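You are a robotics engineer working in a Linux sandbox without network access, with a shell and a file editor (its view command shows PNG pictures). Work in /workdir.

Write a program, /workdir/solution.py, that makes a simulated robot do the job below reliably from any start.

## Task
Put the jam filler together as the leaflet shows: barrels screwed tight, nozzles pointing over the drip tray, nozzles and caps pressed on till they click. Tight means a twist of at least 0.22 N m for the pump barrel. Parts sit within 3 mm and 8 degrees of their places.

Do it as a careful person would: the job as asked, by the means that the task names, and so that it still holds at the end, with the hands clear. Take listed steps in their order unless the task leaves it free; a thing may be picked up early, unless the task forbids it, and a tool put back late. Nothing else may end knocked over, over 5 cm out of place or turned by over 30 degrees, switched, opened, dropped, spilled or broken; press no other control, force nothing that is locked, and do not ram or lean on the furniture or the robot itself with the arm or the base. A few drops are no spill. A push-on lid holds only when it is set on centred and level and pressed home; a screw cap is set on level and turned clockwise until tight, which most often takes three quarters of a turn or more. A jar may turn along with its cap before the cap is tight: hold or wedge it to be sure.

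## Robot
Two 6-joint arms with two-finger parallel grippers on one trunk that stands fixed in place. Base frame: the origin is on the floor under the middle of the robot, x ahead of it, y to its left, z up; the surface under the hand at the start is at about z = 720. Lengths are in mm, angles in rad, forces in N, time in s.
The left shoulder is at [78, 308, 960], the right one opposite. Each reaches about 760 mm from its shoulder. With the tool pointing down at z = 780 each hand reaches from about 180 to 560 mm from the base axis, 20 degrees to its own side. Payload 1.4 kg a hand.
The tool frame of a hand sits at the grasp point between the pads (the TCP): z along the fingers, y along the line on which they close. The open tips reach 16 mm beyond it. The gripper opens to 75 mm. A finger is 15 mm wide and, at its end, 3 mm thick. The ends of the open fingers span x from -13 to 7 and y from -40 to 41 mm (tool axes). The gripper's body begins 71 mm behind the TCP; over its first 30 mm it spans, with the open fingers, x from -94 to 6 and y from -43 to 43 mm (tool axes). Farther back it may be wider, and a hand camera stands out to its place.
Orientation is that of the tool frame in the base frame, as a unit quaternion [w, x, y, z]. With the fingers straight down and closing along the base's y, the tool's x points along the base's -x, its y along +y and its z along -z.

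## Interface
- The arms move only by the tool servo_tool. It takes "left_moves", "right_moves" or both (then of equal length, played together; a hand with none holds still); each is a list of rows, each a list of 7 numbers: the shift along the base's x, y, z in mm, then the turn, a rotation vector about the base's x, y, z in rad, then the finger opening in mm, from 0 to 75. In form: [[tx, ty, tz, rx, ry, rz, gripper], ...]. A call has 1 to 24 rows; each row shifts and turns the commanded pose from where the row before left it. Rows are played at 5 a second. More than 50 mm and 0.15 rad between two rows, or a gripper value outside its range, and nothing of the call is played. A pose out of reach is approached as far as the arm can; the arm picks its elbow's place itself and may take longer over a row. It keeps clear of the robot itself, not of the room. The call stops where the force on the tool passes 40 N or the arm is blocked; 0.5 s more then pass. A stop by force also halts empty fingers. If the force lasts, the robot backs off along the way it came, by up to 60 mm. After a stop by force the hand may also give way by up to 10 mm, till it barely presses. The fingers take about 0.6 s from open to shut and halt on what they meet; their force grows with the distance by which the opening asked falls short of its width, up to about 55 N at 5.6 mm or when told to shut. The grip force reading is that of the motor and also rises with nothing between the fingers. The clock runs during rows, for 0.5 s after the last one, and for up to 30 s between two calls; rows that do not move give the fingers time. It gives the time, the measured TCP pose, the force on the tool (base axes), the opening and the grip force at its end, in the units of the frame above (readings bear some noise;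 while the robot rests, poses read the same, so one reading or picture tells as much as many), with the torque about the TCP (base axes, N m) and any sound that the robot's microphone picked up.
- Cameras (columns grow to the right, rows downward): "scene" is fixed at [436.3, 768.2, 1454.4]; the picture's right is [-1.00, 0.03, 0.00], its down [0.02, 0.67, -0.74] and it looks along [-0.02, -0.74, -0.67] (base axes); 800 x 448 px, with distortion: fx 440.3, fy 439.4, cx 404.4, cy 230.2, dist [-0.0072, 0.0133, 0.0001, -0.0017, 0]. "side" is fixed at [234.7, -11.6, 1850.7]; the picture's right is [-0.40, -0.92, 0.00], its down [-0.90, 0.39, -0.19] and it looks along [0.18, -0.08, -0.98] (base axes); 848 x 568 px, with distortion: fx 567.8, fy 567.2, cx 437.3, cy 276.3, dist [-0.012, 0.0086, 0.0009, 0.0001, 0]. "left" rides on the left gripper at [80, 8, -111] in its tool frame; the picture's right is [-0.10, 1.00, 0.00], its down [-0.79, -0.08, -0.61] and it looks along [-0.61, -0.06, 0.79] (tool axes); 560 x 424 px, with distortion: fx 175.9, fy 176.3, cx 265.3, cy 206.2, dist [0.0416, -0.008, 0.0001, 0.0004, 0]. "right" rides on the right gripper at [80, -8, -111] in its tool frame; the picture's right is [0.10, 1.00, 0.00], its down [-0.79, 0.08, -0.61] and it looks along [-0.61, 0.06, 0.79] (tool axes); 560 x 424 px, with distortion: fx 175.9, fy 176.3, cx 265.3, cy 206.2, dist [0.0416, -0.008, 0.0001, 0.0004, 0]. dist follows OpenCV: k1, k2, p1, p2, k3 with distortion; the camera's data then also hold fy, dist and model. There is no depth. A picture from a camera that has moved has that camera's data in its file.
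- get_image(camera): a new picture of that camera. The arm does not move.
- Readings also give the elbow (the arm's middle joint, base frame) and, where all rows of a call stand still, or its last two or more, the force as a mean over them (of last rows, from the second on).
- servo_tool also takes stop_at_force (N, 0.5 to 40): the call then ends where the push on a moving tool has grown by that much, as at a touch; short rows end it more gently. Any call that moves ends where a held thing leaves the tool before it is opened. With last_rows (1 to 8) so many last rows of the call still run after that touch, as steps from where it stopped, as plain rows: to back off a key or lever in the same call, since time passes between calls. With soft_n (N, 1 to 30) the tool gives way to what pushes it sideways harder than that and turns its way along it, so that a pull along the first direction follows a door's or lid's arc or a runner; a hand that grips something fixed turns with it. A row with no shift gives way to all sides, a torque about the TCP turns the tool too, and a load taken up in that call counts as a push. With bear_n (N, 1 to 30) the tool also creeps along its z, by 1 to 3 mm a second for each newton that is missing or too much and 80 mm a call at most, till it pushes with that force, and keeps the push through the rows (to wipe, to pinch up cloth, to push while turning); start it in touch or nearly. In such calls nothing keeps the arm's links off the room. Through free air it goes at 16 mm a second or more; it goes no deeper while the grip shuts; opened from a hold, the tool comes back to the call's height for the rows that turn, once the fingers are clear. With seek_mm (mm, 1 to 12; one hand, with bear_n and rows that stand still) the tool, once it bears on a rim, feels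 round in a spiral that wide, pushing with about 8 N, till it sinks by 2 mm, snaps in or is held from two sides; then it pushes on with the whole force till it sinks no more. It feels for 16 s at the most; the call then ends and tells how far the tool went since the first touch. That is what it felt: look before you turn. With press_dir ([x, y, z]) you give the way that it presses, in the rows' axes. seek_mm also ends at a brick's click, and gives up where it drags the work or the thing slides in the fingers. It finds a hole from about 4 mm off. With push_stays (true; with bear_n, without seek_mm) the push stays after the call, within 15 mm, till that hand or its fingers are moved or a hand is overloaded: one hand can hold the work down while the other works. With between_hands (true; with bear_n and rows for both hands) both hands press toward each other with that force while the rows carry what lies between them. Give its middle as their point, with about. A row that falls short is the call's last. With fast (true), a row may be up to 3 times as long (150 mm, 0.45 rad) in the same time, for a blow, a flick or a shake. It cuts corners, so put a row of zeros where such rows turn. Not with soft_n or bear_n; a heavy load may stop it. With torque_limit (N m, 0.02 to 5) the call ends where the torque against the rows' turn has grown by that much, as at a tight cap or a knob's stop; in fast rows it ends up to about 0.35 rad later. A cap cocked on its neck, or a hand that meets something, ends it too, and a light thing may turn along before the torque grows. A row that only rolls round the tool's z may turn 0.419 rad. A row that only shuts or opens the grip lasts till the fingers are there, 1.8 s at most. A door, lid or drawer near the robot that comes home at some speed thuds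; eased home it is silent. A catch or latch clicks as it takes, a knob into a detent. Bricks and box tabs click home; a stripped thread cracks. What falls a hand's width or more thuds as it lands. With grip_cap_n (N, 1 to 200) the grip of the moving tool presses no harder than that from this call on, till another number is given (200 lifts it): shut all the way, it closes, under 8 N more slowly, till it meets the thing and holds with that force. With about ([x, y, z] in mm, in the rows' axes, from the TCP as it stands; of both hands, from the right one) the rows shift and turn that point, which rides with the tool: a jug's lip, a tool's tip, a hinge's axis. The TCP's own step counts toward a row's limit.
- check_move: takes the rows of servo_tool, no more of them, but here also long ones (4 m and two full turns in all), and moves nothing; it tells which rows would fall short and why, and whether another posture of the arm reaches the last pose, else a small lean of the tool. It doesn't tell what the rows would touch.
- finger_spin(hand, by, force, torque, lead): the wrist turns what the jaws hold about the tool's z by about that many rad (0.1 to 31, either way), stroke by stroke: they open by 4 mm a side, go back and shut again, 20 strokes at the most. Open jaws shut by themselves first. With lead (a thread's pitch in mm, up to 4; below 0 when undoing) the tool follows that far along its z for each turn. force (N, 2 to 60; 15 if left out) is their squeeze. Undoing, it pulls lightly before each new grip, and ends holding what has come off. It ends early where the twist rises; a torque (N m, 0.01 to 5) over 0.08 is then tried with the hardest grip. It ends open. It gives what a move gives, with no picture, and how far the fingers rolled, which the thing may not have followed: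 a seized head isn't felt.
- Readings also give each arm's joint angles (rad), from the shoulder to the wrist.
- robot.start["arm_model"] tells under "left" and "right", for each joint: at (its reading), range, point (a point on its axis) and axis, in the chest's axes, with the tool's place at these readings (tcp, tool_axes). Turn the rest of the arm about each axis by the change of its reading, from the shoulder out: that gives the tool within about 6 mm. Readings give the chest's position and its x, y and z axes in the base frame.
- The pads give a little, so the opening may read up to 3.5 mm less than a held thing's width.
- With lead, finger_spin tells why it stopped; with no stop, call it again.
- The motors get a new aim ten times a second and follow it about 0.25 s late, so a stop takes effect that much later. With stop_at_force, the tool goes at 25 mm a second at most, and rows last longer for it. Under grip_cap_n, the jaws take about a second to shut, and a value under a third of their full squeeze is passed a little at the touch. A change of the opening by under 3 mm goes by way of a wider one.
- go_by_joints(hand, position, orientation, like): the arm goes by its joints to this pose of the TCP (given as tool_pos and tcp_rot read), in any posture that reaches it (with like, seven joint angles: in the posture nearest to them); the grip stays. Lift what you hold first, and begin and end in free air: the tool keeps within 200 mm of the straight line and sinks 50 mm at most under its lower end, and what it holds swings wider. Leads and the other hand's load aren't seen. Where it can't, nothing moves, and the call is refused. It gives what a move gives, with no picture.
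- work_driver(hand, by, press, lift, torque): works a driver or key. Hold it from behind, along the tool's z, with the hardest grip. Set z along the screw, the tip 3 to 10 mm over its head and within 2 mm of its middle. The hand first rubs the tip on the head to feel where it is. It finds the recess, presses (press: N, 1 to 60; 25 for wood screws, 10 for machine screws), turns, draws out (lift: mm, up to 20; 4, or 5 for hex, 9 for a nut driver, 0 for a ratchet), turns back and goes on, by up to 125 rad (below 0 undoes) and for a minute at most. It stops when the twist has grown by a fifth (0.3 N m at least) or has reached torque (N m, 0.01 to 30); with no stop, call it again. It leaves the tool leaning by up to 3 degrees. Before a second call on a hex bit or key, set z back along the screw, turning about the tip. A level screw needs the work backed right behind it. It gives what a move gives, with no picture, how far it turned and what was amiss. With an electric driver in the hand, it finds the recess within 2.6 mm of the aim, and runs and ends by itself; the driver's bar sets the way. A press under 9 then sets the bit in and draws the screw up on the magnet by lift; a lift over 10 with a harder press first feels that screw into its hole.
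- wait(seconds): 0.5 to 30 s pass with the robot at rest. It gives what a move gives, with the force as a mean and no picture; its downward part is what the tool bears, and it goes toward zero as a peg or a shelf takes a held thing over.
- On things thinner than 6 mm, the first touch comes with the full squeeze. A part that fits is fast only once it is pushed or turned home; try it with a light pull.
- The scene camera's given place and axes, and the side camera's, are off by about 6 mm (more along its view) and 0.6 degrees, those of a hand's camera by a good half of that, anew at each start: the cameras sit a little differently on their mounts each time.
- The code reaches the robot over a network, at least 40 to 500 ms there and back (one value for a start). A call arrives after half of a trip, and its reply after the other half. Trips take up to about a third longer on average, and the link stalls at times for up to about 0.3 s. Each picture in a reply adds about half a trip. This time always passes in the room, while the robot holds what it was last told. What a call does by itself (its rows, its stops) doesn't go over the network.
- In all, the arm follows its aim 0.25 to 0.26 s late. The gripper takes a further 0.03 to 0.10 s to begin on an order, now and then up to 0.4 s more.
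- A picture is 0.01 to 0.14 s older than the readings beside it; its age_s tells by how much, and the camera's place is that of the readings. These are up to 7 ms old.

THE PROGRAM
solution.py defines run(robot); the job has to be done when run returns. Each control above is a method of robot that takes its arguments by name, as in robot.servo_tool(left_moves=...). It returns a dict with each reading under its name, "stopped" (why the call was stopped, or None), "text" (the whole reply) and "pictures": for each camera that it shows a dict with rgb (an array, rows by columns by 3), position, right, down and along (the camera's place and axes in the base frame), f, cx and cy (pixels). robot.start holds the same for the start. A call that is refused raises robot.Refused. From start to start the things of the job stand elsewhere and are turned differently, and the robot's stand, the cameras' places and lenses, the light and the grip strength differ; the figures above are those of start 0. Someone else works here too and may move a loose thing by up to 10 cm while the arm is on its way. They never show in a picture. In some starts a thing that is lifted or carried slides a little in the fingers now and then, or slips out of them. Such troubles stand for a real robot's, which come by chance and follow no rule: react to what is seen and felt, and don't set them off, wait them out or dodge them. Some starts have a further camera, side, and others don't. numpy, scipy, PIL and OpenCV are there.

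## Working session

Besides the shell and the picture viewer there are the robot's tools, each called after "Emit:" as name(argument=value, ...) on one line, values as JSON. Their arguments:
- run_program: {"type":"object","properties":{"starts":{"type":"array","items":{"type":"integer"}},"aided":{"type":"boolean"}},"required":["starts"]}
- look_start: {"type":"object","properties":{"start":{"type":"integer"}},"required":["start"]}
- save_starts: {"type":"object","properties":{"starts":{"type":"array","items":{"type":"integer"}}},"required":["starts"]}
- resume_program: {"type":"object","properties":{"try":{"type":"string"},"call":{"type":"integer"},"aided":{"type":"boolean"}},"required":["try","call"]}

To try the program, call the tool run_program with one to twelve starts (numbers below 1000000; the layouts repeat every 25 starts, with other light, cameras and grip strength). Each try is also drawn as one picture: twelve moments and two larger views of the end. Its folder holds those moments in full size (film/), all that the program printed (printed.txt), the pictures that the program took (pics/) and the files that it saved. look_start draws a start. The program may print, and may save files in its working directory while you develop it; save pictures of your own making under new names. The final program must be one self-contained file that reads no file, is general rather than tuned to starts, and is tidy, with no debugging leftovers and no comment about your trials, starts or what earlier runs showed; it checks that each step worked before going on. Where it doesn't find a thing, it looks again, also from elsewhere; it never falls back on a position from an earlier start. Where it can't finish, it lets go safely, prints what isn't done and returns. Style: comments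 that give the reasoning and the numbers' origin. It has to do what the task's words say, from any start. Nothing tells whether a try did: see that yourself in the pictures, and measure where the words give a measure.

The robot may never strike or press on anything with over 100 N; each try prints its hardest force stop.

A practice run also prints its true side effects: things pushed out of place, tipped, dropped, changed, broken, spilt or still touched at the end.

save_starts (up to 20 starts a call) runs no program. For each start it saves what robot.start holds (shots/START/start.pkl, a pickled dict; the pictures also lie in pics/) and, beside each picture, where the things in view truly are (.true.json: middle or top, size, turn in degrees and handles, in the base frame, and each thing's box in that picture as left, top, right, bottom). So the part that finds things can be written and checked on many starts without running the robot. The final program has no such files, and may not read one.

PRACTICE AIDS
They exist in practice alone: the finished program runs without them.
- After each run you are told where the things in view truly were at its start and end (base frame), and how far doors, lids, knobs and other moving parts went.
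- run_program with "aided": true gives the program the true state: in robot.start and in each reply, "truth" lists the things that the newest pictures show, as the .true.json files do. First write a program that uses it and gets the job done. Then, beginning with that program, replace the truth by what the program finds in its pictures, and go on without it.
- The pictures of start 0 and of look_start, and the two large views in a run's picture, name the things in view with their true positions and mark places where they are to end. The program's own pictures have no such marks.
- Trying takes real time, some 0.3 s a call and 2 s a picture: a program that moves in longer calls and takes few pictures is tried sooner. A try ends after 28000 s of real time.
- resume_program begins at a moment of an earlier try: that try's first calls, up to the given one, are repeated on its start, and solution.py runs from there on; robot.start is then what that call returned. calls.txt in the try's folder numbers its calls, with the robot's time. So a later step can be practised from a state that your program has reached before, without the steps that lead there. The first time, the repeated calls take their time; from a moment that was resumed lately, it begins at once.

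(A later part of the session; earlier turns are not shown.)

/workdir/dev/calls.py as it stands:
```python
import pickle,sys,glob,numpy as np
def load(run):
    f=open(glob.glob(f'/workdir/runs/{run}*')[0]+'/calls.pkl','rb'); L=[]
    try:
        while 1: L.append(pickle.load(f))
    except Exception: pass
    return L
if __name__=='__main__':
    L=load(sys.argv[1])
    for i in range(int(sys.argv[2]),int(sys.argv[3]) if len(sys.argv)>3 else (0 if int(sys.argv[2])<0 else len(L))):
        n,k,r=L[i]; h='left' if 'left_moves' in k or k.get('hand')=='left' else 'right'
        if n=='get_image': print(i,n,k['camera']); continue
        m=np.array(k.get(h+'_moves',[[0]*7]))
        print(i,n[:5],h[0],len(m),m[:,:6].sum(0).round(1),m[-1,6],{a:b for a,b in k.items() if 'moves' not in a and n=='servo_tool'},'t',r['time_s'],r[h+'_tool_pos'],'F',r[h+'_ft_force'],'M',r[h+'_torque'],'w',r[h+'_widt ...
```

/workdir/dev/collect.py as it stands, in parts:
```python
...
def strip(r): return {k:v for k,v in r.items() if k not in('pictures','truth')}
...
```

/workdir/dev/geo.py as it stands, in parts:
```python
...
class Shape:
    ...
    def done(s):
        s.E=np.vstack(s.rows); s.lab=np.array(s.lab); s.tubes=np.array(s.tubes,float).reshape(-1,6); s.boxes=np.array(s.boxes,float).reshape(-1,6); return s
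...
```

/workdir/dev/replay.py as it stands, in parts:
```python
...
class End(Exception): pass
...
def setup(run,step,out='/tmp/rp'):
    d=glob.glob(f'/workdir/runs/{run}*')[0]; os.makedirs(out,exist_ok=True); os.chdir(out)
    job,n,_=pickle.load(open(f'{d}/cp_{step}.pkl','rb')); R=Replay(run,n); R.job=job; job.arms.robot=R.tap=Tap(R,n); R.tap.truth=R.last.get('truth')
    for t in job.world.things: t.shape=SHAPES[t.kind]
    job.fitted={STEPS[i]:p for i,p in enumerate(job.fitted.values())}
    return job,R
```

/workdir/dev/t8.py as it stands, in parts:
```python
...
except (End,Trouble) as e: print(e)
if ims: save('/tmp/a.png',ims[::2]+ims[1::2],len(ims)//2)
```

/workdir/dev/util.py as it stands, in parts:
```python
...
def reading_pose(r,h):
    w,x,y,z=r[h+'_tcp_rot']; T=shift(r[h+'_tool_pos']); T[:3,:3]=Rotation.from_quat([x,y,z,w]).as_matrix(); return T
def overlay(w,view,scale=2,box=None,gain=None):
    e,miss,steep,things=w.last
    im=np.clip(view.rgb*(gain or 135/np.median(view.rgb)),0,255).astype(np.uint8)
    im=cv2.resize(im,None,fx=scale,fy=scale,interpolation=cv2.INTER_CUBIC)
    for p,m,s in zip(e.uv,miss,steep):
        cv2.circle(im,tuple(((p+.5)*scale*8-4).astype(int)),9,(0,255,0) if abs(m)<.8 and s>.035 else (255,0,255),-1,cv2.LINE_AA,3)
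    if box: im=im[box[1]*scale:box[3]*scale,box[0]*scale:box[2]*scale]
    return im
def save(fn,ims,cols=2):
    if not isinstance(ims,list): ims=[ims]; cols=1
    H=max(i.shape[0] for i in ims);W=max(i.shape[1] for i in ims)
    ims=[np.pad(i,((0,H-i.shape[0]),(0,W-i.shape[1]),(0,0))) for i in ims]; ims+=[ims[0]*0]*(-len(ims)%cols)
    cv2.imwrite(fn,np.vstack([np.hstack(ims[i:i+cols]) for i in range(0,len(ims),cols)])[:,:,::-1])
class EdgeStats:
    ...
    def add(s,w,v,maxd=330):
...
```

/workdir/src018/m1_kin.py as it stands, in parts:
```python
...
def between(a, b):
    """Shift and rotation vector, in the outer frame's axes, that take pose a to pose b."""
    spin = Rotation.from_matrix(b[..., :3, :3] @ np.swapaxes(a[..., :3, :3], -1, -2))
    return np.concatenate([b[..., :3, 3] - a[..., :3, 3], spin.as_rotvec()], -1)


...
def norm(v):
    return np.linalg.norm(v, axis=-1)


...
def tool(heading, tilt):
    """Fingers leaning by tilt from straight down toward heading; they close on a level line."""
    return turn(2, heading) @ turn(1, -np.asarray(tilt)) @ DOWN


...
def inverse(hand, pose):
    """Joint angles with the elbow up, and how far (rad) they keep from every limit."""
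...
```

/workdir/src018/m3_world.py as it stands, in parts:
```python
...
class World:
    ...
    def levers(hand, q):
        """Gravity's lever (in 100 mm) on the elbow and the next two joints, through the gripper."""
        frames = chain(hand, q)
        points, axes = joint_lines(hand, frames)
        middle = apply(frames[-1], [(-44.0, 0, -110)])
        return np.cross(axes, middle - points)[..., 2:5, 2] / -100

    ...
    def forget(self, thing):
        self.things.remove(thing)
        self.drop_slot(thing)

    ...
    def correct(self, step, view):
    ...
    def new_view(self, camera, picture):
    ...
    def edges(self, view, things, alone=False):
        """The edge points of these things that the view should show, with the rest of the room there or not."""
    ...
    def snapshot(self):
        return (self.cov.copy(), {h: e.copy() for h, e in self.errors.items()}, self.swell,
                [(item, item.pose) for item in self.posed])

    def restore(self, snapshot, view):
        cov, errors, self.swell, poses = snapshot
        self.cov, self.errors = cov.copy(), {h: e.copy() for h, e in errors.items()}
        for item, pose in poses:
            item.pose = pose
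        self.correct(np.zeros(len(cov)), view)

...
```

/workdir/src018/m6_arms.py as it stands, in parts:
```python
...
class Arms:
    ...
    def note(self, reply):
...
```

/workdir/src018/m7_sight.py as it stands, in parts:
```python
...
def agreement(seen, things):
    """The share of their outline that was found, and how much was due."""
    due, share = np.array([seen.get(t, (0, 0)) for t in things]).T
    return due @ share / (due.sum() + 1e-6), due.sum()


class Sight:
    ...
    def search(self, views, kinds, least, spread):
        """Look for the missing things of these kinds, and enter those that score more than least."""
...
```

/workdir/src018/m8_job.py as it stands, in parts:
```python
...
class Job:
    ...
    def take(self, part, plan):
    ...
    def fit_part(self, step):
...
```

View /workdir/start0/pics/000_scene.png

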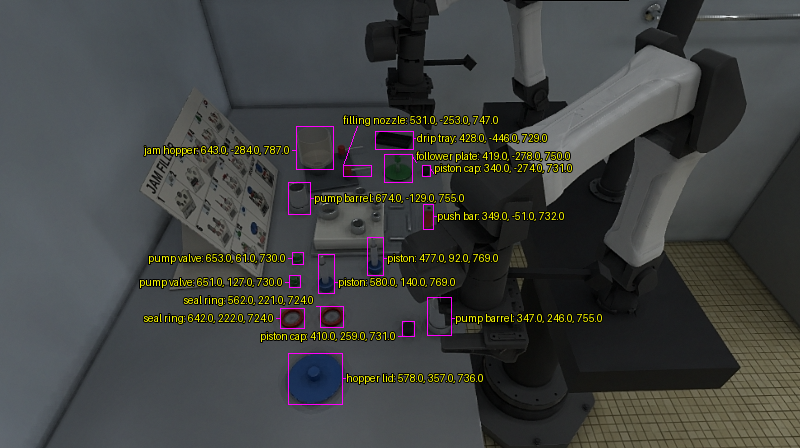

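```bash
cd /workdir; export OMP_NUM_THREADS=1 OPENBLAS_NUM_THREADS=1; python dev/calls.py 018_start103 322 345 | cut -c1-230; cat dev/util.py
```

```text
322 get_image left
323 servo l 1 [0. 0. 0. 0. 0. 0.] 60.5 {} t 442.6 [515.6, -49.8, 834.6] F [-1.4, 2.3, -0.2] M [0.02, 0.01, 0.0] w 61.1 0.0  
324 servo l 1 [ 1.8 -1.7  0.1 -0.  -0.   0. ] 60.5 {} t 443.3 [513.7, -48.5, 829.5] F [4.0, -2.9, -0.5] M [0.0, 0.03, 0.0] w 61.1 0.0  
325 servo l 7 [ 1.4 -1.   0.2  0.1 -0.   0.8] 60.5 {} t 445.6 [518.9, -54.2, 831.4] F [-1.9, 0.9, -0.8] M [-0.05, 0.02, -0.05] w 61.1 0.0  
326 get_image left
327 servo l 1 [-1.2  1.7 -2.   0.   0.  -0. ] 60.5 {} t 446.6 [517.6, -52.8, 831.2] F [-1.4, 2.3, 0.1] M [-0.05, 0.01, -0.02] w 61.1 0.1  
328 servo l 3 [0. 0. 0. 0. 0. 0.] 0.0 {'grip_cap_n': 22} t 449.0 [519.5, -51.7, 833.2] F [-3.6, 4.5, -0.2] M [-0.19, -0.16, -0.05] w 41.4 20.8  
329 servo l 14 [-1.9  3.2  3.  -0.1  0.  -1.6] 0.0 {'torque_limit': 0.26} t 452.4 [507.0, -39.0, 818.0] F [-3.2, -0.4, -11.7] M [0.11, 0.2, 0.11] w 41.4 20.5  
330 servo l 1 [0. 0. 0. 0. 0. 0.] 60.5 {} t 453.4 [514.2, -45.8, 833.1] F [3.0, -2.6, -0.2] M [0.04, 0.0, 0.03] w 60.0 0.0  
331 servo l 1 [ 0.5 -0.   0.2  0.  -0.   0. ] 60.5 {} t 454.2 [512.8, -44.3, 829.4] F [-1.9, -0.4, -1.1] M [0.03, 0.0, 0.01] w 60.0 0.0  
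332 servo l 13 [ 2.2 -3.4 -2.5  0.1 -0.   1.5] 60.5 {} t 457.4 [519.6, -53.5, 832.5] F [-1.8, 1.5, -0.3] M [-0.05, -0.01, -0.04] w 60.0 0.0  
333 get_image left
334 servo l 1 [ 0.2 -0.   0.2 -0.  -0.   0. ] 60.5 {} t 458.7 [518.7, -53.1, 833.2] F [2.0, -0.4, 0.2] M [-0.04, 0.03, -0.03] w 60.0 0.0  
335 servo l 3 [0. 0. 0. 0. 0. 0.] 0.0 {'grip_cap_n': 22} t 460.9 [518.7, -53.0, 831.0] F [-2.8, 3.4, -0.3] M [-0.08, -0.02, -0.07] w 40.3 21.2  
336 servo l 14 [-1.9  3.3  2.9 -0.1  0.  -1.6] 0.0 {'torque_limit': 0.26} t 464.5 [504.5, -36.6, 815.1] F [7.7, -7.7, -8.5] M [0.21, 0.42, 0.1] w 40.3 20.6  
337 servo l 1 [0. 0. 0. 0. 0. 0.] 60.5 {} t 465.5 [516.1, -46.3, 834.7] F [2.8, -2.1, -0.9] M [0.02, 0.02, 0.05] w 59.9 0.0  
338 servo l 1 [ 0.2 -0.1  0.1  0.  -0.   0. ] 60.5 {} t 466.2 [514.3, -44.7, 831.3] F [-0.4, 0.1, -1.4] M [0.0, 0.02, 0.02] w 59.9 0.1  
339 servo l 13 [ 2.  -3.5 -2.7  0.1 -0.   1.6] 60.5 {} t 469.7 [519.8, -52.4, 831.7] F [2.0, -2.3, -0.6] M [-0.04, -0.04, -0.05] w 59.9 0.1  
340 get_image left
341 servo l 1 [-4.7  3.1 -1.9  0.   0.   0. ] 60.5 {} t 471.1 [515.3, -49.7, 830.6] F [0.5, -0.6, -0.1] M [-0.02, -0.01, 0.03] w 59.9 0.0  
342 servo l 3 [0. 0. 0. 0. 0. 0.] 0.0 {'grip_cap_n': 22} t 473.2 [516.2, -52.1, 831.6] F [1.0, -0.8, 0.5] M [-0.09, -0.07, -0.06] w 41.3 21.7  
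343 servo l 14 [-1.6  2.2  4.1 -0.2  0.1 -1.6] 0.0 {'torque_limit': 0.26} t 477.1 [502.5, -32.9, 812.4] F [-0.2, -0.8, -12.7] M [0.17, 0.25, 0.08] w 41.2 21.3  
344 servo l 1 [0. 0. 0. 0. 0. 0.] 60.5 {} t 478.1 [513.1, -45.6, 837.4] F [0.6, -1.3, 0.4] M [0.02, -0.01, 0.01] w 60.2 0.0  
import sys; sys.path.insert(0,'/workdir/src')
from m4_find import *
import pickle,time
np.set_printoptions(precision=1,suppress=True,linewidth=170)
NAME={'drip tray':'tray','pump valve':'valve','seal ring':'ring','piston':'piston','push bar':'bar','jam hopper':'hopper','follower plate':'follower','hopper lid':'lid','pump barrel':'barrel','piston cap':'cap','filling nozzle':'nozzle'}
def true_poses(truth):
    out=[]
    for t in truth:
        k=NAME[t['name']]; c=t['centre']; T=shift(c[0],c[1],t['foot_top_z'][0])@turn(2,np.radians(t['yaw']))
        if k=='nozzle': T=T@turn(2,np.pi/2)@shift(26.5,0,0)
        out.append((k,T))
    return out
def reading_pose(r,h):
    w,x,y,z=r[h+'_tcp_rot']; T=shift(r[h+'_tool_pos']); T[:3,:3]=Rotation.from_quat([x,y,z,w]).as_matrix(); return T
def overlay(w,view,scale=2,box=None,gain=None):
    e,miss,steep,things=w.last
    im=np.clip(view.rgb*(gain or 135/np.median(view.rgb)),0,255).astype(np.uint8)
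    im=cv2.resize(im,None,fx=scale,fy=scale,interpolation=cv2.INTER_CUBIC)
    for p,m,s in zip(e.uv,miss,steep):
        cv2.circle(im,tuple(((p+.5)*scale*8-4).astype(int)),9,(0,255,0) if abs(m)<.8 and s>.035 else (255,0,255),-1,cv2.LINE_AA,3)
    if box: im=im[box[1]*scale:box[3]*scale,box[0]*scale:box[2]*scale]
    return im
def save(fn,ims,cols=2):
    if not isinstance(ims,list): ims=[ims]; cols=1
    H=max(i.shape[0] for i in ims);W=max(i.shape[1] for i in ims)
    ims=[np.pad(i,((0,H-i.shape[0]),(0,W-i.shape[1]),(0,0))) for i in ims]; ims+=[ims[0]*0]*(-len(ims)%cols)
    cv2.imwrite(fn,np.vstack([np.hstack(ims[i:i+cols]) for i in range(0,len(ims),cols)])[:,:,::-1])
class EdgeStats:
    """regress edge offsets on the two face normals, per edge group"""
    def __init__(s): s.D={}
    def add(s,w,v,maxd=330):
        e,miss,steep,things=w.last; idx=e.columns[8]
        lum=lookup(v.image,e.uv-e.normal*1.2).mean(1)-lookup(v.image,e.uv+e.normal*1.2).mean(1)
        for i,t in enumerate(things):
            T=w.pose(t); R=T[:3,:3]; eye=apply(inv(T),v.pose[:3,3])
            for k in np.flatnonzero((e.owner==i)&(norm(e.point-v.pose[:3,3])<maxd)):
                row=t.shape.edges[idx[k]]; f1,f2=row[6:9],row[9:12]; g=e.gradient[k]@R; s_=eye-row[:3]
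                cr=row[14]==0 and s_@f1>0 and s_@f2>0
                s.D.setdefault((str(t.kind if isinstance(t.kind,str) else t.kind[0]),t.shape.labels[idx[k]].split(' [')[0],'cr' if cr else 'si'),[]).append((miss[k],steep[k],e.weight[k],g@f1,g@f2,norm(g),lum[k],row[14]))
    def report(s,only=None):
        for key in sorted(s.D):
            if only and key[0] not in only: continue
            A=np.array(s.D[key]); m,st,wt=A[:,:3].T
            if wt.sum()<12: continue
            X=A[:,3:5] if A[0,7]==0 and key[2]=='cr' else A[:,3:6] if A[0,7]==0 else A[:,5:6]; x=np.zeros(X.shape[1]); ok=st>.03
            for _ in range(8):
                r=m-X@x; W=wt*ok/(1+(r/.6)**2)**2; x=np.linalg.solve(X.T@(X*W[:,None])+np.eye(len(x))*2,X.T@(W*m))
            print(f"{key[0]:8}{key[1]:22}{key[2]} n{wt.sum():5.0f} hit {np.average(ok&(abs(m)<.8),weights=wt):.2f}>{np.average(ok&(abs(r)<.8),weights=wt):.2f} med {np.median(abs(r[ok])) if ok.any() else 9:.2f} st {np.median(st):.2f} lum {np.median(A[:,6]):+.2f}/{np.mean(A[:,6]>0):.1f} fix",np.array2string(x,precision=1))
def ortho(v,z,x0,x1,y0,y1,res):
    xs=np.arange(x1,x0,-res);ys=np.arange(y1,y0,-res)
    X=np.stack([xs[:,None]+0*ys[None],ys[None]+0*xs[:,None],np.full((len(xs),len(ys)),float(z))],-1)
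    im=np.clip(lookup(v.image,v.project(X)[0])*130,0,255).astype(np.uint8).copy()
    for x in range(-(-x0//100)*100,x1,100): cv2.line(im,(0,int((x1-x)/res)),(8,int((x1-x)/res)),(255,255,0)); cv2.putText(im,str(x),(10,int((x1-x)/res)+4),0,.35,(255,255,0))
    for y in range(-(-y0//100)*100,y1,100): cv2.line(im,(int((y1-y)/res),0),(int((y1-y)/res),8),(255,255,0)); cv2.putText(im,str(y//100),(int((y1-y)/res)-6,20),0,.35,(255,255,0))
    return im
```

```bash
cd /workdir/dev; export OMP_NUM_THREADS=1 OPENBLAS_NUM_THREADS=1; cat > t9.py <<'E'
from replay import *
run,step=sys.argv[1],int(sys.argv[2]); want=[int(a) for a in sys.argv[3:]]
job,R=setup(run,step); ims=[]; take=World.take_in
def hook(w,v,anew=False):
    if want and R.i>=want[0]:
        want.pop(0); b=w.snapshot()
        e=w.edges(v,w.things+[p for p in v.robot if p.holder==v.hand]); w.last=e,np.zeros(len(e.uv)),np.ones(len(e.uv)),None
        box=(120,60,440,340); ims.append(overlay(w,v,2,box))
        print(R.i,'play',w.errors[v.hand][PLAY]*1e3,'sd',np.sqrt(np.diag(w.cov)[w.arm_slot[v.hand][PLAY]])*1e3, 'q',w.joints[v.hand])
        for sp in (NARROW,WIDE):
            s=w.fit(v,spreads=sp); print([(t.kind,round(a),round(b_,2)) for t,(a,b_) in s.items() if a>3]); 
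            if sp==WIDE: ims.append(overlay(w,v,2,box))
            w.restore(b,v)
    return take(w,v,anew)
World.take_in=hook
try: job.fit_part(STEPS[step])
except (End,Trouble) as e: print(e)
if ims: save('/tmp/a.png',ims,2)
E
python t9.py 018_start103 8 326 333
```

```text
326 play [-1.7  0.1  0.2 -0.3  0.3 -0.1] sd [1.6 1.9 3.  3.5 3.5 4. ] q [0.7 1.2 0.5 1.  2.  0.8]
[('base', 78, np.float64(0.75)), ('rack', 32, np.float64(0.93)), ('hopper', 88, np.float64(0.69)), ('nozzle', 43, np.float64(0.54)), ('nozzle', 44, np.float64(0.73)), ('ring', 35, np.float64(0.67)), ('ring', 14, np.float64(0.79)), ('barrel', 72, np.float64(0.82)), ('barrel', 73, np.float64(0.78)), (('finger', -1), 19, np.float64(0.95)), (('finger', 1), 19, np.float64(0.95)), ('palm', 21, np.float64(0.95))]
[('base', 78, np.float64(0.74)), ('rack', 32, np.float64(0.89)), ('hopper', 88, np.float64(0.7)), ('nozzle', 43, np.float64(0.54)), ('nozzle', 44, np.float64(0.73)), ('ring', 35, np.float64(0.7)), ('ring', 14, np.float64(0.79)), ('barrel', 72, np.float64(0.84)), ('barrel', 73, np.float64(0.77)), (('finger', -1), 19, np.float64(0.95)), (('finger', 1), 19, np.float64(0.95)), ('palm', 21, np.float64(0.95))]
333 play [-0.2 -0.6 -1.  -2.4  0.  -0. ] sd [2.  1.8 2.9 3.2 3.5 4. ] q [0.7 1.2 0.5 1.  2.  0.8]
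[('base', 78, np.float64(0.18)), ('rack', 30, np.float64(0.0)), ('hopper', 88, np.float64(0.22)), ('nozzle', 44, np.float64(0.02)), ('nozzle', 43, np.float64(0.07)), ('ring', 34, np.float64(0.06)), ('ring', 14, np.float64(0.0)), ('barrel', 72, np.float64(0.11)), ('barrel', 73, np.float64(0.26)), (('finger', -1), 19, np.float64(1.0)), (('finger', 1), 19, np.float64(0.74)), ('palm', 21, np.float64(0.95))]
[('base', 78, np.float64(0.28)), ('rack', 31, np.float64(0.03)), ('hopper', 88, np.float64(0.23)), ('nozzle', 43, np.float64(0.09)), ('nozzle', 43, np.float64(0.09)), ('ring', 37, np.float64(0.05)), ('ring', 14, np.float64(0.07)), ('barrel', 72, np.float64(0.11)), ('barrel', 73, np.float64(0.2)), (('finger', -1), 19, np.float64(1.0)), (('finger', 1), 19, np.float64(0.74)), ('palm', 21, np.float64(0.95))]
the left hand can't reach there
```

View /tmp/a.png

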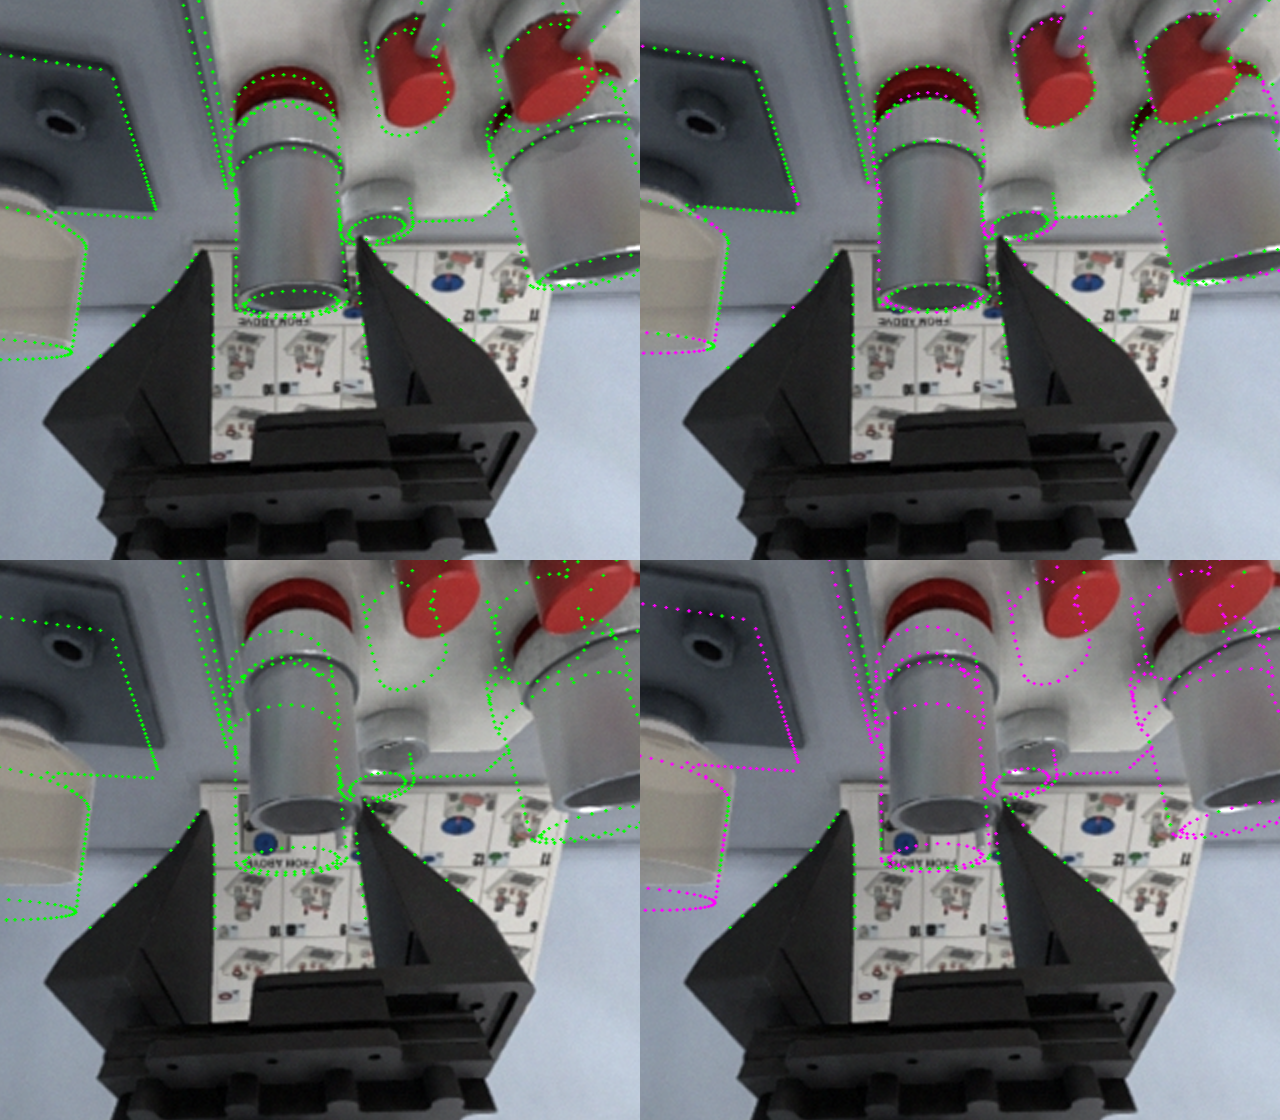

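```bash
cd /workdir/dev; export OMP_NUM_THREADS=1 OPENBLAS_NUM_THREADS=1; cat > t10.py <<'E'
from util import *
import calls
np.set_printoptions(precision=3,suppress=True,linewidth=170)
L=calls.load(sys.argv[1]); h=sys.argv[2]
for i in range(int(sys.argv[3]),int(sys.argv[4])):
    n,k,r=L[i]
    if n=='get_image':
        p=r['pictures'][k['camera']]; print(i,'img',p.get('age_s'),p['position'],r.keys() if i==326 else ''); continue
    print(i,np.delete(r[h+'_joint angles'],2),inverse(h,reading_pose(r,h))[0],r[h+'_ft_force'])
E
python t10.py 018_start103 left 322 348
```

```text
322 img 0.048 [419.   31.3 889.8] 
323 [0.641 1.004 0.956 0.658 1.534 0.051] [0.641 1.004 0.955 0.658 1.535 0.051] [-1.4, 2.3, -0.2]
324 [0.641 0.998 0.986 0.635 1.536 0.051] [0.641 0.999 0.985 0.636 1.537 0.051] [4.0, -2.9, -0.5]
325 [0.721 1.229 0.513 1.03  1.979 0.806] [0.72  1.231 0.51  1.031 1.977 0.806] [-1.9, 0.9, -0.8]
326 img 0.027 [393.2 -67.4 885.9] dict_keys(['stopped', 'text', 'taken', 'truth', 'pictures'])
327 [0.721 1.227 0.517 1.035 1.979 0.808] [0.721 1.225 0.522 1.032 1.98  0.807] [-1.4, 2.3, 0.1]
328 [0.723 1.222 0.524 1.028 1.997 0.815] [0.722 1.218 0.531 1.024 1.996 0.814] [-3.6, 4.5, -0.2]
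329 [ 0.565  1.258  0.501  1.086  1.126 -0.677] [ 0.565  1.255  0.509  1.081  1.126 -0.676] [-3.2, -0.4, -11.7]
330 [ 0.562  1.243  0.485  1.07   1.1   -0.7  ] [ 0.563  1.238  0.496  1.064  1.1   -0.7  ] [3.0, -2.6, -0.2]
331 [ 0.562  1.216  0.553  1.03   1.1   -0.7  ] [ 0.562  1.215  0.555  1.03   1.099 -0.702] [-1.9, -0.4, -1.1]
332 [0.721 1.236 0.499 1.035 1.979 0.785] [0.721 1.233 0.502 1.033 1.981 0.786] [-1.8, 1.5, -0.3]
333 img 0.039 [393.  -65.5 886.1] 
334 [0.721 1.236 0.496 1.045 1.984 0.808] [0.721 1.237 0.492 1.049 1.985 0.808] [2.0, -0.4, 0.2]
335 [0.721 1.232 0.51  1.035 1.986 0.81 ] [0.721 1.234 0.506 1.037 1.985 0.81 ] [-2.8, 3.4, -0.3]
336 [ 0.564  1.269  0.49   1.107  1.119 -0.693] [ 0.564  1.269  0.492  1.106  1.121 -0.694] [7.7, -7.7, -8.5]
337 [ 0.562  1.244  0.475  1.072  1.1   -0.707] [ 0.562  1.248  0.471  1.074  1.1   -0.707] [2.8, -2.1, -0.9]
338 [ 0.56   1.232  0.517  1.052  1.1   -0.707] [ 0.561  1.238  0.503  1.06   1.099 -0.706] [-0.4, 0.1, -1.4]
339 [0.721 1.241 0.489 1.045 1.988 0.801] [0.72  1.243 0.485 1.048 1.988 0.8  ] [2.0, -2.3, -0.6]
340 img 0.048 [393.6 -66.  885.2] 
341 [0.723 1.243 0.487 1.07  1.988 0.808] [0.722 1.246 0.48  1.075 1.987 0.806] [0.5, -0.6, -0.1]
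342 [0.721 1.25  0.466 1.077 1.981 0.815] [0.722 1.252 0.465 1.077 1.983 0.815] [1.0, -0.8, 0.5]
343 [ 0.562  1.281  0.471  1.133  1.127 -0.7  ] [ 0.562  1.286  0.464  1.138  1.128 -0.699] [-0.2, -0.8, -12.7]
344 [ 0.562  1.237  0.482  1.082  1.094 -0.705] [ 0.562  1.239  0.477  1.085  1.095 -0.706] [0.6, -1.3, 0.4]
345 [ 0.562  1.237  0.489  1.08   1.094 -0.705] [ 0.563  1.236  0.49   1.079  1.096 -0.704] [-1.8, 1.5, -0.4]
346 [0.719 1.243 0.473 1.054 1.977 0.785] [0.719 1.247 0.463 1.061 1.976 0.786] [-1.8, 2.7, 0.9]
347 img 0.033 [392.5 -64.9 887.5] 
```

```bash
cd /workdir/dev; export OMP_NUM_THREADS=1 OPENBLAS_NUM_THREADS=1; cat > t9.py <<'E'
from replay import *
np.set_printoptions(precision=1,suppress=True,linewidth=170)
run,step=sys.argv[1],int(sys.argv[2]); want=[int(a) for a in sys.argv[3:]]
job,R=setup(run,step); ims=[]; take=World.take_in
def hook(w,v,anew=False):
    if want and R.i>=want[0]:
        want.pop(0); b=w.snapshot(); h=v.hand; T0=w.tool(h); res=[]
        print(R.i,'zero',w.errors[h][ZERO]*1e3,'sag',w.errors[h][SAG]*1e3,'lev',w.levers(h,w.joints[h]))
        for j in range(6):
            for d in (-.09,-.06,-.03,.03,.06,.09):
                w.errors[h][6+j]+=d; sl=w.arm_slot[h][PLAY]; w.cov[sl,sl]+=.015**2; w.correct(np.zeros(len(w.cov)),v)
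                s=w.fit(v,spreads=WIDE); a=agreement(s,[t for t in w.things])[0]
                res.append((a,j,d,w.errors[h][PLAY]*1e3,between(T0,w.tool(h))*(1,1,1,57,57,57))); w.restore(b,v)
        for r in sorted(res,key=lambda r:-r[0])[:3]: print('  ',*r)
        if not want: raise End()
    return take(w,v,anew)
World.take_in=hook
try: job.fit_part(STEPS[step])
except (End,Trouble) as e: print(e)
E
python t9.py 018_start103 8 333 340; cd ../runs; grep -c "no match" 018*/log.txt;  grep -B3 -m1 "no match" 018_start104/log.txt | cut -c1-200; grep -H -B1 "no match" 018_start10[0-25-9]/log.txt 018_start11*/log.txt | cut -c1-200
```

```text
333 zero [  9.9   2.3 -20.3 -71.5  28.8 -56.6] sag [ 8.2 -0.1  4.1] lev [ 3.   0.5 -0.2]
   0.7125761793434793 2 -0.03 [ -1.4  -0.6 -41.4  -6.    0.1  -3.7] [ 7.2 -5.3 13.5 -1.5 -1.9 -0.1]
   0.7112765142454617 2 -0.06 [ -1.3   6.  -54.9   1.7   0.3  -2.9] [ 7.3 -5.5 13.5 -1.5 -1.8 -0.1]
   0.7040219533417438 1 -0.03 [ -1.7 -10.8 -20.9 -18.   -0.1  -5.4] [ 7.1 -4.9 13.6 -1.6 -1.9 -0.2]
340 zero [  9.9   2.3 -20.3 -71.5  28.8 -56.6] sag [ 8.2 -0.1  4.1] lev [ 3.   0.5 -0.2]
   0.7165981020431483 2 -0.03 [ -0.2   1.  -23.8  -5.3   2.9   1.2] [ 4.5 -3.3  7.2 -0.9 -1.2  0.1]
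   0.7157477394651218 1 -0.03 [ -0.4  -9.7  -2.3 -17.3   2.7   0.1] [ 4.3 -2.9  7.3 -0.9 -1.3  0.1]
   0.7152307863635763 3 -0.06 [ -0.8 -13.4   5.5 -22.9   2.4  -1.9] [ 4.4 -2.7  7.2 -0.9 -1.3  0. ]

018_start100/log.txt:1
018_start101/log.txt:0
018_start102/log.txt:0
018_start103/log.txt:13
018_start104/log.txt:29
018_start105/log.txt:2
018_start106/log.txt:0
018_start107/log.txt:0
018_start108/log.txt:0
018_start109/log.txt:1
018_start110/log.txt:1
018_start111/log.txt:0
251   sought t333 off[ 0.4 -2.3] z60.4 lean[-0.1 -0. ] part 56/0.73 filler 0.76/255 L0 F[6.6, -2.1, 2.0] w40.7  | d[ 1.8 10.4] z62 tilt0
253   on neck t334 off[ 1.1 -0.8] z60.2 lean[0.2 0.1] part 56/0.72 filler 0.79/251 L0 F[6.2, -1.8, 1.0] w40.7  | d[1.1 8.9] z62 tilt0
261   stroke 134 M0.07  t348 off[ 0.2 -0.2] z61.4 lean[ 0.3 -0. ] part 69/0.77 filler 0.71/347 L0   | d[0.7 7.9] z61 tilt0
265    no match left
018_start100/log.txt-706     home 1 [[0.3, 0.4, -2.6]] [0. 0. 0.]
018_start100/log.txt:709    no match left
--
018_start105/log.txt-368    SLID barrel 0.41>0.55 [ 0.  0. -3.  0.  0.  0.] d[ 3.9 -1.9] z36 tilt1
018_start105/log.txt:368    no match left
--
018_start105/log.txt-709    SLID lid 0.35>0.66 [-3.   0.   1.5  0.   0.   0. ] d[ 3.1 -3.9] z44 tilt0
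018_start105/log.txt:709    no match left
--
018_start109/log.txt-689     home 2 [[1.1, 0.2, -0.0]] [ 1.4  0.3 -0.4]
018_start109/log.txt:692    no match left
--
018_start110/log.txt-692     home 3 [[1.2, -0.3, 0.6]] [ 2.  -0.1 -0.4]
018_start110/log.txt:695    no match left
```

```bash
cd /workdir/dev; export OMP_NUM_THREADS=1 OPENBLAS_NUM_THREADS=1; cat > t11.py <<'E'
from util import *
import calls,glob
np.set_printoptions(precision=2,suppress=True,linewidth=170)
for d in sorted(glob.glob('/workdir/runs/'+sys.argv[1]+'*')):
    run=d.split('/')[-1]; L=calls.load(run); last=-99; n=0
    for i,(nm,k,r) in enumerate(L):
        if 'torque_limit' in k:
            h='left' if 'left_moves' in k else 'right'; n=n+1 if i-last<12 else 0; last=i
            if n in (0,1):
                a=L[i-1][2]; b=L[i+1][2]; q0=np.delete(a[h+'_joint angles'],2); q1=np.delete(r[h+'_joint angles'],2)
                print(run[-3:],h[0],i,q0,q1,'end-open',(np.array(r[h+'_tool_pos'])-b[h+'_tool_pos']).round(0),'F',r[h+'_ft_force'])
E
python t11.py 018
```

```text
100 l 294 [0.61 1.18 0.52 1.3  1.91 1.31] [ 0.55  1.13  0.64  1.19  1.28 -1.07] end-open [1. 0. 0.] F [-3.6, 1.1, -6.0]
100 l 301 [0.6  1.19 0.51 1.3  1.92 1.31] [ 0.55  1.12  0.65  1.18  1.27 -1.07] end-open [0. 0. 0.] F [-6.0, 3.5, 0.0]
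100 r 394 [ 0.46  1.01  0.87  1.24  1.46 -1.15] [0.35 1.04 0.8  1.27 1.63 1.09] end-open [3. 1. 3.] F [4.6, 0.5, 2.8]
100 r 401 [ 0.46  1.    0.9   1.22  1.47 -1.15] [0.35 1.04 0.83 1.25 1.63 1.11] end-open [-0. -0. -0.] F [5.7, 1.9, 0.0]
103 l 231 [0.52 1.11 0.69 1.27 1.95 1.29] [ 0.4   1.11  0.69  1.25  1.14 -1.13] end-open [ 0.  0. -0.] F [3.0, -1.9, 0.1]
103 l 238 [0.52 1.12 0.68 1.28 1.95 1.28] [ 0.4   1.1   0.72  1.24  1.14 -1.13] end-open [ 1. -0. -0.] F [-3.7, 0.9, -0.5]
103 l 329 [0.72 1.22 0.52 1.03 2.   0.81] [ 0.56  1.26  0.5   1.09  1.13 -0.68] end-open [ -7.   7. -15.] F [-3.2, -0.4, -11.7]
103 l 336 [0.72 1.23 0.51 1.03 1.99 0.81] [ 0.56  1.27  0.49  1.11  1.12 -0.69] end-open [-12.  10. -20.] F [7.7, -7.7, -8.5]
104 l 261 [0.72 1.2  0.54 1.25 2.31 1.25] [ 0.46  1.1   0.76  1.07  1.02 -1.19] end-open [ 0.  2. -3.] F [-5.8, 0.3, -2.0]
104 l 268 [0.72 1.22 0.52 1.25 2.31 1.25] [ 0.46  1.1   0.77  1.05  1.01 -1.19] end-open [-1. -1. -3.] F [-4.9, -2.8, -3.5]
104 l 385 [0.83 1.27 0.46 0.86 2.04 0.51] [ 0.68  1.26  0.52  0.88  1.28 -0.55] end-open [ -6.  10. -15.] F [3.2, -2.1, -12.1]
104 l 392 [0.83 1.27 0.46 0.86 2.04 0.51] [ 0.68  1.27  0.52  0.87  1.28 -0.55] end-open [ -6.   9. -18.] F [-3.1, -0.2, -12.8]
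105 l 291 [0.59 1.02 0.85 1.19 1.72 1.16] [ 0.65  1.03  0.84  1.19  1.41 -1.13] end-open [ 1. -1. -0.] F [-3.2, 1.5, -1.5]
105 l 298 [0.59 1.01 0.85 1.19 1.72 1.16] [ 0.65  1.02  0.85  1.18  1.4  -1.15] end-open [-0.  0. -2.] F [4.5, -4.0, 1.5]
105 l 394 [0.89 1.16 0.62 1.   2.07 0.88] [ 0.71  1.13  0.68  0.94  1.09 -0.9 ] end-open [ 0.  2. -3.] F [-3.3, 1.0, -0.6]
105 l 401 [0.89 1.15 0.65 0.98 2.07 0.88] [ 0.71  1.13  0.7   0.92  1.08 -0.9 ] end-open [ 0.  1. -3.] F [-2.5, 1.5, 0.6]
109 l 272 [0.33 0.91 1.09 1.18 1.55 1.08] [ 0.51  0.91  1.09  1.19  1.55 -1.1 ] end-open [-0. -0.  0.] F [1.9, -1.1, 0.2]
109 l 279 [0.34 0.91 1.09 1.18 1.55 1.08] [ 0.51  0.9   1.11  1.17  1.55 -1.11] end-open [-0. -0.  0.] F [3.0, -2.2, -0.1]
109 l 373 [0.64 1.14 0.62 1.33 1.8  1.18] [ 0.64  1.15  0.61  1.33  1.32 -1.17] end-open [-1.  0. -2.] F [-5.2, 3.1, 0.1]
109 l 380 [0.64 1.14 0.62 1.33 1.8  1.17] [ 0.64  1.13  0.63  1.32  1.32 -1.18] end-open [-1.  0.  0.] F [4.5, -2.7, 3.9]
110 l 260 [0.45 1.18 0.54 1.36 1.74 1.13] [ 0.51  1.18  0.55  1.36  1.42 -1.17] end-open [-0.  0. -0.] F [0.5, -1.0, 1.0]
110 l 267 [0.45 1.19 0.53 1.37 1.74 1.13] [ 0.51  1.19  0.53  1.37  1.42 -1.19] end-open [0. 1. 1.] F [5.9, -3.0, -0.6]
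110 l 376 [0.76 1.13 0.69 0.95 2.07 0.86] [ 0.58  1.18  0.59  1.03  1.09 -0.92] end-open [0. 0. 0.] F [-3.7, 1.0, -0.6]
110 l 383 [0.77 1.14 0.66 0.98 2.08 0.87] [ 0.58  1.17  0.61  1.02  1.08 -0.92] end-open [ 0. -0. -0.] F [-3.3, 0.4, -0.7]
```

```bash
cd /workdir/dev; export OMP_NUM_THREADS=1 OPENBLAS_NUM_THREADS=1; cat > t9.py <<'E'
from replay import *
np.set_printoptions(precision=1,suppress=True,linewidth=170)
run,step,a,b_=sys.argv[1],*map(int,sys.argv[2:5])
job,R=setup(run,step); w=job.world; take=World.take_in
def hook(w,v,anew=False):
    r=take(w,v,anew)
    if R.i>=a: raise End()
    return r
World.take_in=hook
try: job.fit_part(STEPS[step])
except (End,Trouble) as e: print(e)
bar=[t for t in w.things if t.kind=='barrel' and not t.fitted and t.holder is job.sight.base]
for t in bar: w.forget(t)
for i in range(a,b_):
    n,k,r=R.L[i]
    if n!='get_image': job.arms.note(r); last=r; continue
    c=k['camera']
    if c not in HANDS: continue
    v=w.new_view(c,dict(r['pictures'][c],rgb=cv2.imread(R.pic[i])[:,:,::-1])); b=w.snapshot(); h=c; T0=w.tool(h); res=[]
    for d in (0,-.075,-.05,-.025,.025):
        w.errors[h][8]+=d; sl=w.arm_slot[h][PLAY]; w.cov[sl,sl]+=.015**2; w.correct(np.zeros(len(w.cov)),v)
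        s=w.fit(v,spreads=WIDE); sc=agreement(s,[t for t in w.things])[0]; dd=between(T0,w.tool(h))
        res.append((round(sc,2),d,dd*(1,1,1,57,57,57),round(norm(dd[:3])/norm(dd[3:])))); w.restore(b,v)
    print(i,last['time_s'],np.delete(last[h+'_joint angles'],2).tolist(),last[h+'_ft_force'],*max(res,key=lambda r:r[0]))
E
python t9.py 018_start103 8 326 445; python t9.py 018_start104 7 258 330
```

```text
Traceback (most recent call last):
  File "/workdir/dev/t9.py", line 24, in <module>
    print(i,last['time_s'],np.delete(last[h+'_joint angles'],2).tolist(),last[h+'_ft_force'],*max(res,key=lambda r:r[0]))
            ^^^^
NameError: name 'last' is not defined. Did you mean: 'list'?
Traceback (most recent call last):
  File "/workdir/dev/t9.py", line 24, in <module>
    print(i,last['time_s'],np.delete(last[h+'_joint angles'],2).tolist(),last[h+'_ft_force'],*max(res,key=lambda r:r[0]))
            ^^^^
NameError: name 'last' is not defined. Did you mean: 'list'?
```

```bash
cd /workdir/dev; export OMP_NUM_THREADS=1 OPENBLAS_NUM_THREADS=1; sed -i 's/^for i in range(a,b_):/last=R.last\nfor i in range(a,b_):/' t9.py
python t9.py 018_start103 8 326 445; python t9.py 018_start104 7 258 330
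```

```text
326 445.6 [0.721, 1.229, 0.513, 1.03, 1.979, 0.806] [-1.9, 0.9, -0.8] 0.62 0 [ 0.  -0.   0.  -0.  -0.1  0. ] 19
333 457.4 [0.721, 1.236, 0.499, 1.035, 1.979, 0.785] [-1.8, 1.5, -0.3] 0.59 -0.05 [ 7.6 -5.6 13.5 -1.5 -1.9 -0.1] 389
340 469.7 [0.721, 1.241, 0.489, 1.045, 1.988, 0.801] [2.0, -2.3, -0.6] 0.6 0 [ 4.6 -3.   7.2 -0.9 -1.2  0. ] 334
347 482.4 [0.719, 1.243, 0.473, 1.054, 1.977, 0.785] [-1.8, 2.7, 0.9] 0.62 -0.075 [ 9.  -6.9 16.2 -1.9 -2.3 -0.1] 382
354 494.4 [0.721, 1.25, 0.464, 1.068, 1.984, 0.798] [-0.9, 1.6, -0.3] 0.6 -0.075 [ 9.9 -8.  19.3 -2.4 -2.6 -0. ] 375
361 506.4 [0.721, 1.246, 0.464, 1.07, 1.984, 0.798] [-2.4, 3.7, -1.1] 0.59 -0.05 [ 9.2 -7.  17.3 -2.1 -2.4 -0.1] 368
368 518.3 [0.719, 1.248, 0.452, 1.063, 1.979, 0.787] [-1.3, 2.4, 0.0] 0.6 -0.075 [ 9.7 -7.2 17.7 -2.  -2.4 -0.2] 388
375 530.4 [0.721, 1.239, 0.475, 1.045, 1.981, 0.787] [2.2, -0.3, 0.5] 0.59 -0.075 [ 9.6 -7.1 17.2 -2.1 -2.4 -0.2] 378
382 542.5 [0.721, 1.248, 0.445, 1.065, 1.979, 0.789] [-1.4, 2.6, 0.5] 0.58 -0.075 [ 9.8 -7.  18.2 -2.1 -2.5 -0.3] 380
389 554.7 [0.721, 1.241, 0.466, 1.052, 1.979, 0.785] [-0.8, 1.1, -0.2] 0.58 -0.05 [ 9.7 -7.1 18.9 -2.2 -2.5 -0.2] 377
396 566.6 [0.719, 1.251, 0.438, 1.061, 1.974, 0.785] [-2.4, 1.9, 1.3] 0.59 -0.05 [10.7 -7.9 20.7 -2.5 -2.8 -0.2] 372
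403 578.5 [0.719, 1.239, 0.463, 1.052, 1.974, 0.787] [-2.4, 2.9, 0.4] 0.59 -0.05 [ 9.6 -6.6 17.8 -2.1 -2.4 -0.1] 375
410 590.8 [0.723, 1.25, 0.447, 1.077, 1.984, 0.806] [2.9, -2.0, 0.0] 0.59 -0.075 [ 9.6 -7.5 18.2 -2.3 -2.6 -0. ] 364
417 603.2 [0.721, 1.234, 0.478, 1.044, 1.979, 0.787] [-1.4, 1.4, 0.4] 0.59 -0.075 [ 9.4 -6.7 17.4 -2.1 -2.2 -0.2] 384
424 615.2 [0.721, 1.201, 0.529, 1.009, 1.976, 0.785] [-2.2, 2.5, -0.2] 0.6 0 [ 4.4 -2.7  7.8 -1.  -1.2 -0.1] 349
432 625.3 [0.719, 1.265, 0.389, 1.14, 2.002, 0.808] [2.3, -1.7, 0.0] 0.59 0 [ 1.1 -2.3  5.1 -0.6 -0.8 -0.1] 337
440 634.3 [0.721, 1.297, 0.312, 1.164, 2.007, 0.824] [0.2, -0.5, -0.7] 0.61 -0.075 [ 9.  -9.7 21.3 -2.7 -3.  -0.2] 354

258 339.9 [0.726, 1.196, 0.552, 1.244, 2.306, 1.255] [0.5, 0.5, -0.7] 0.59 0 [-0.1  0.1 -0.   0.  -0.1  0. ] 99
265 354.6 [0.719, 1.208, 0.539, 1.248, 2.314, 1.208] [-2.3, 3.8, 0.5] 0.6 -0.075 [11.2 -8.  15.4 -1.8 -2.6 -0. ] 372
272 369.4 [0.719, 1.21, 0.541, 1.248, 2.314, 1.21] [-2.0, 3.8, -0.4] 0.57 -0.05 [11.4 -8.1 16.1 -2.  -2.7  0.1] 359
279 384.8 [0.719, 1.201, 0.562, 1.23, 2.316, 1.211] [-1.7, 3.1, 0.5] 0.59 -0.075 [10.6 -7.9 15.2 -1.8 -2.4 -0.1] 381
286 399.4 [0.719, 1.21, 0.546, 1.241, 2.318, 1.213] [-1.1, 1.3, -0.3] 0.6 -0.075 [10.8 -8.1 15.1 -1.8 -2.5  0. ] 374
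293 414.1 [0.719, 1.201, 0.562, 1.23, 2.314, 1.21] [0.1, 2.1, -1.0] 0.58 -0.075 [10.7 -8.  15.5 -1.9 -2.5  0.1] 368
300 428.8 [0.717, 1.234, 0.506, 1.278, 2.318, 1.225] [3.5, -2.6, -1.2] 0.57 -0.075 [12.6 -8.9 18.  -2.1 -3.1  0.1] 357
307 443.5 [0.717, 1.225, 0.515, 1.262, 2.314, 1.21] [-3.4, 4.6, -0.6] 0.58 -0.075 [11.4 -8.2 15.3 -1.8 -2.7  0. ] 360
314 458.4 [0.717, 1.21, 0.55, 1.237, 2.316, 1.211] [-0.1, 1.9, -1.0] 0.59 -0.075 [11.  -8.  15.5 -1.9 -2.6  0.1] 367
322 473.9 [0.723, 1.204, 0.545, 1.264, 2.325, 1.267] [4.0, -2.7, -0.4] 0.59 -0.05 [ 4.6 -3.6  8.5 -1.3 -1.7  0.4] 267
```

```bash
cd /workdir/dev; export OMP_NUM_THREADS=1 OPENBLAS_NUM_THREADS=1; cat > t11.py <<'E'
from util import *
import calls,glob,re
np.set_printoptions(precision=2,suppress=True,linewidth=170)
D=[]
for d in sorted(glob.glob('/workdir/runs/'+sys.argv[1]+'*')):
    run=d.split('/')[-1]; L=calls.load(run); done=set()
    for l in open(d+'/log.txt'):
        m=re.search(r' L([012]) ',l)
        if not m: continue
        i=int(l.split()[0])
        while L[i][0]!='get_image': i-=1
        h=L[i][1]['camera']
        if i in done or h not in HANDS: continue
        done.add(i); j=i
        while L[j][0]=='get_image': j-=1
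        q=np.delete(L[j][2][h+'_joint angles'],2); D.append((int(run[-3:]),i,h=='left',int(m[1]),*q))
        if m[1]!='0' and 'stroke' not in l: print(run[-3:],i,h,q,l[4:100].strip())
D=np.array(D)
for c,name in ((5,'q2'),(6,'q3')):
    for a in (np.arange(.9,1.4,.04) if c==5 else np.arange(.3,.8,.04)):
        k=(D[:,c]>=a)&(D[:,c]<a+.04); print(name,round(a,2),k.sum(),(D[k,3]>0).sum(),'runs',len(set(D[k,0])), 'right',(D[k,2]==0).sum())
E
python t11.py 018
```

```text
100 178 left [ 0.76  0.84  1.5  -0.11  1.6   0.03] left t328 off[0. 0.] z44.5 lean[0. 0.] part 2/0.00 filler 0.38/225 L1   | d[-7.1  0.7] z45 til
110 170 left [ 0.65  0.98  1.02  0.61  1.55 -0.01] left t260 off[ 0.8 -1.1] z48.8 lean[ 0.1 -0.2] part 13/0.49 filler 0.66/279 L1   | d[ 1.  -3.3
q2 0.9 49 0 runs 8 right 12
q2 0.94 25 0 runs 10 right 8
q2 0.98 44 1 runs 10 right 14
q2 1.02 36 0 runs 7 right 3
q2 1.06 26 0 runs 9 right 4
q2 1.1 56 0 runs 9 right 5
q2 1.14 31 0 runs 8 right 4
q2 1.18 24 8 runs 7 right 1
q2 1.22 30 28 runs 2 right 0
q2 1.26 9 8 runs 2 right 0
q2 1.3 0 0 runs 0 right 0
q2 1.34 0 0 runs 0 right 0
q2 1.38 0 0 runs 0 right 0
q3 0.3 1 1 runs 1 right 0
q3 0.34 0 0 runs 0 right 0
q3 0.38 1 0 runs 1 right 0
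q3 0.42 6 6 runs 2 right 0
q3 0.46 24 23 runs 3 right 0
q3 0.5 20 8 runs 6 right 1
q3 0.54 25 6 runs 4 right 0
q3 0.58 4 0 runs 3 right 0
q3 0.62 15 0 runs 4 right 1
q3 0.66 34 0 runs 7 right 3
q3 0.7 24 0 runs 7 right 2
q3 0.74 20 0 runs 9 right 5
q3 0.78 29 0 runs 10 right 9
```

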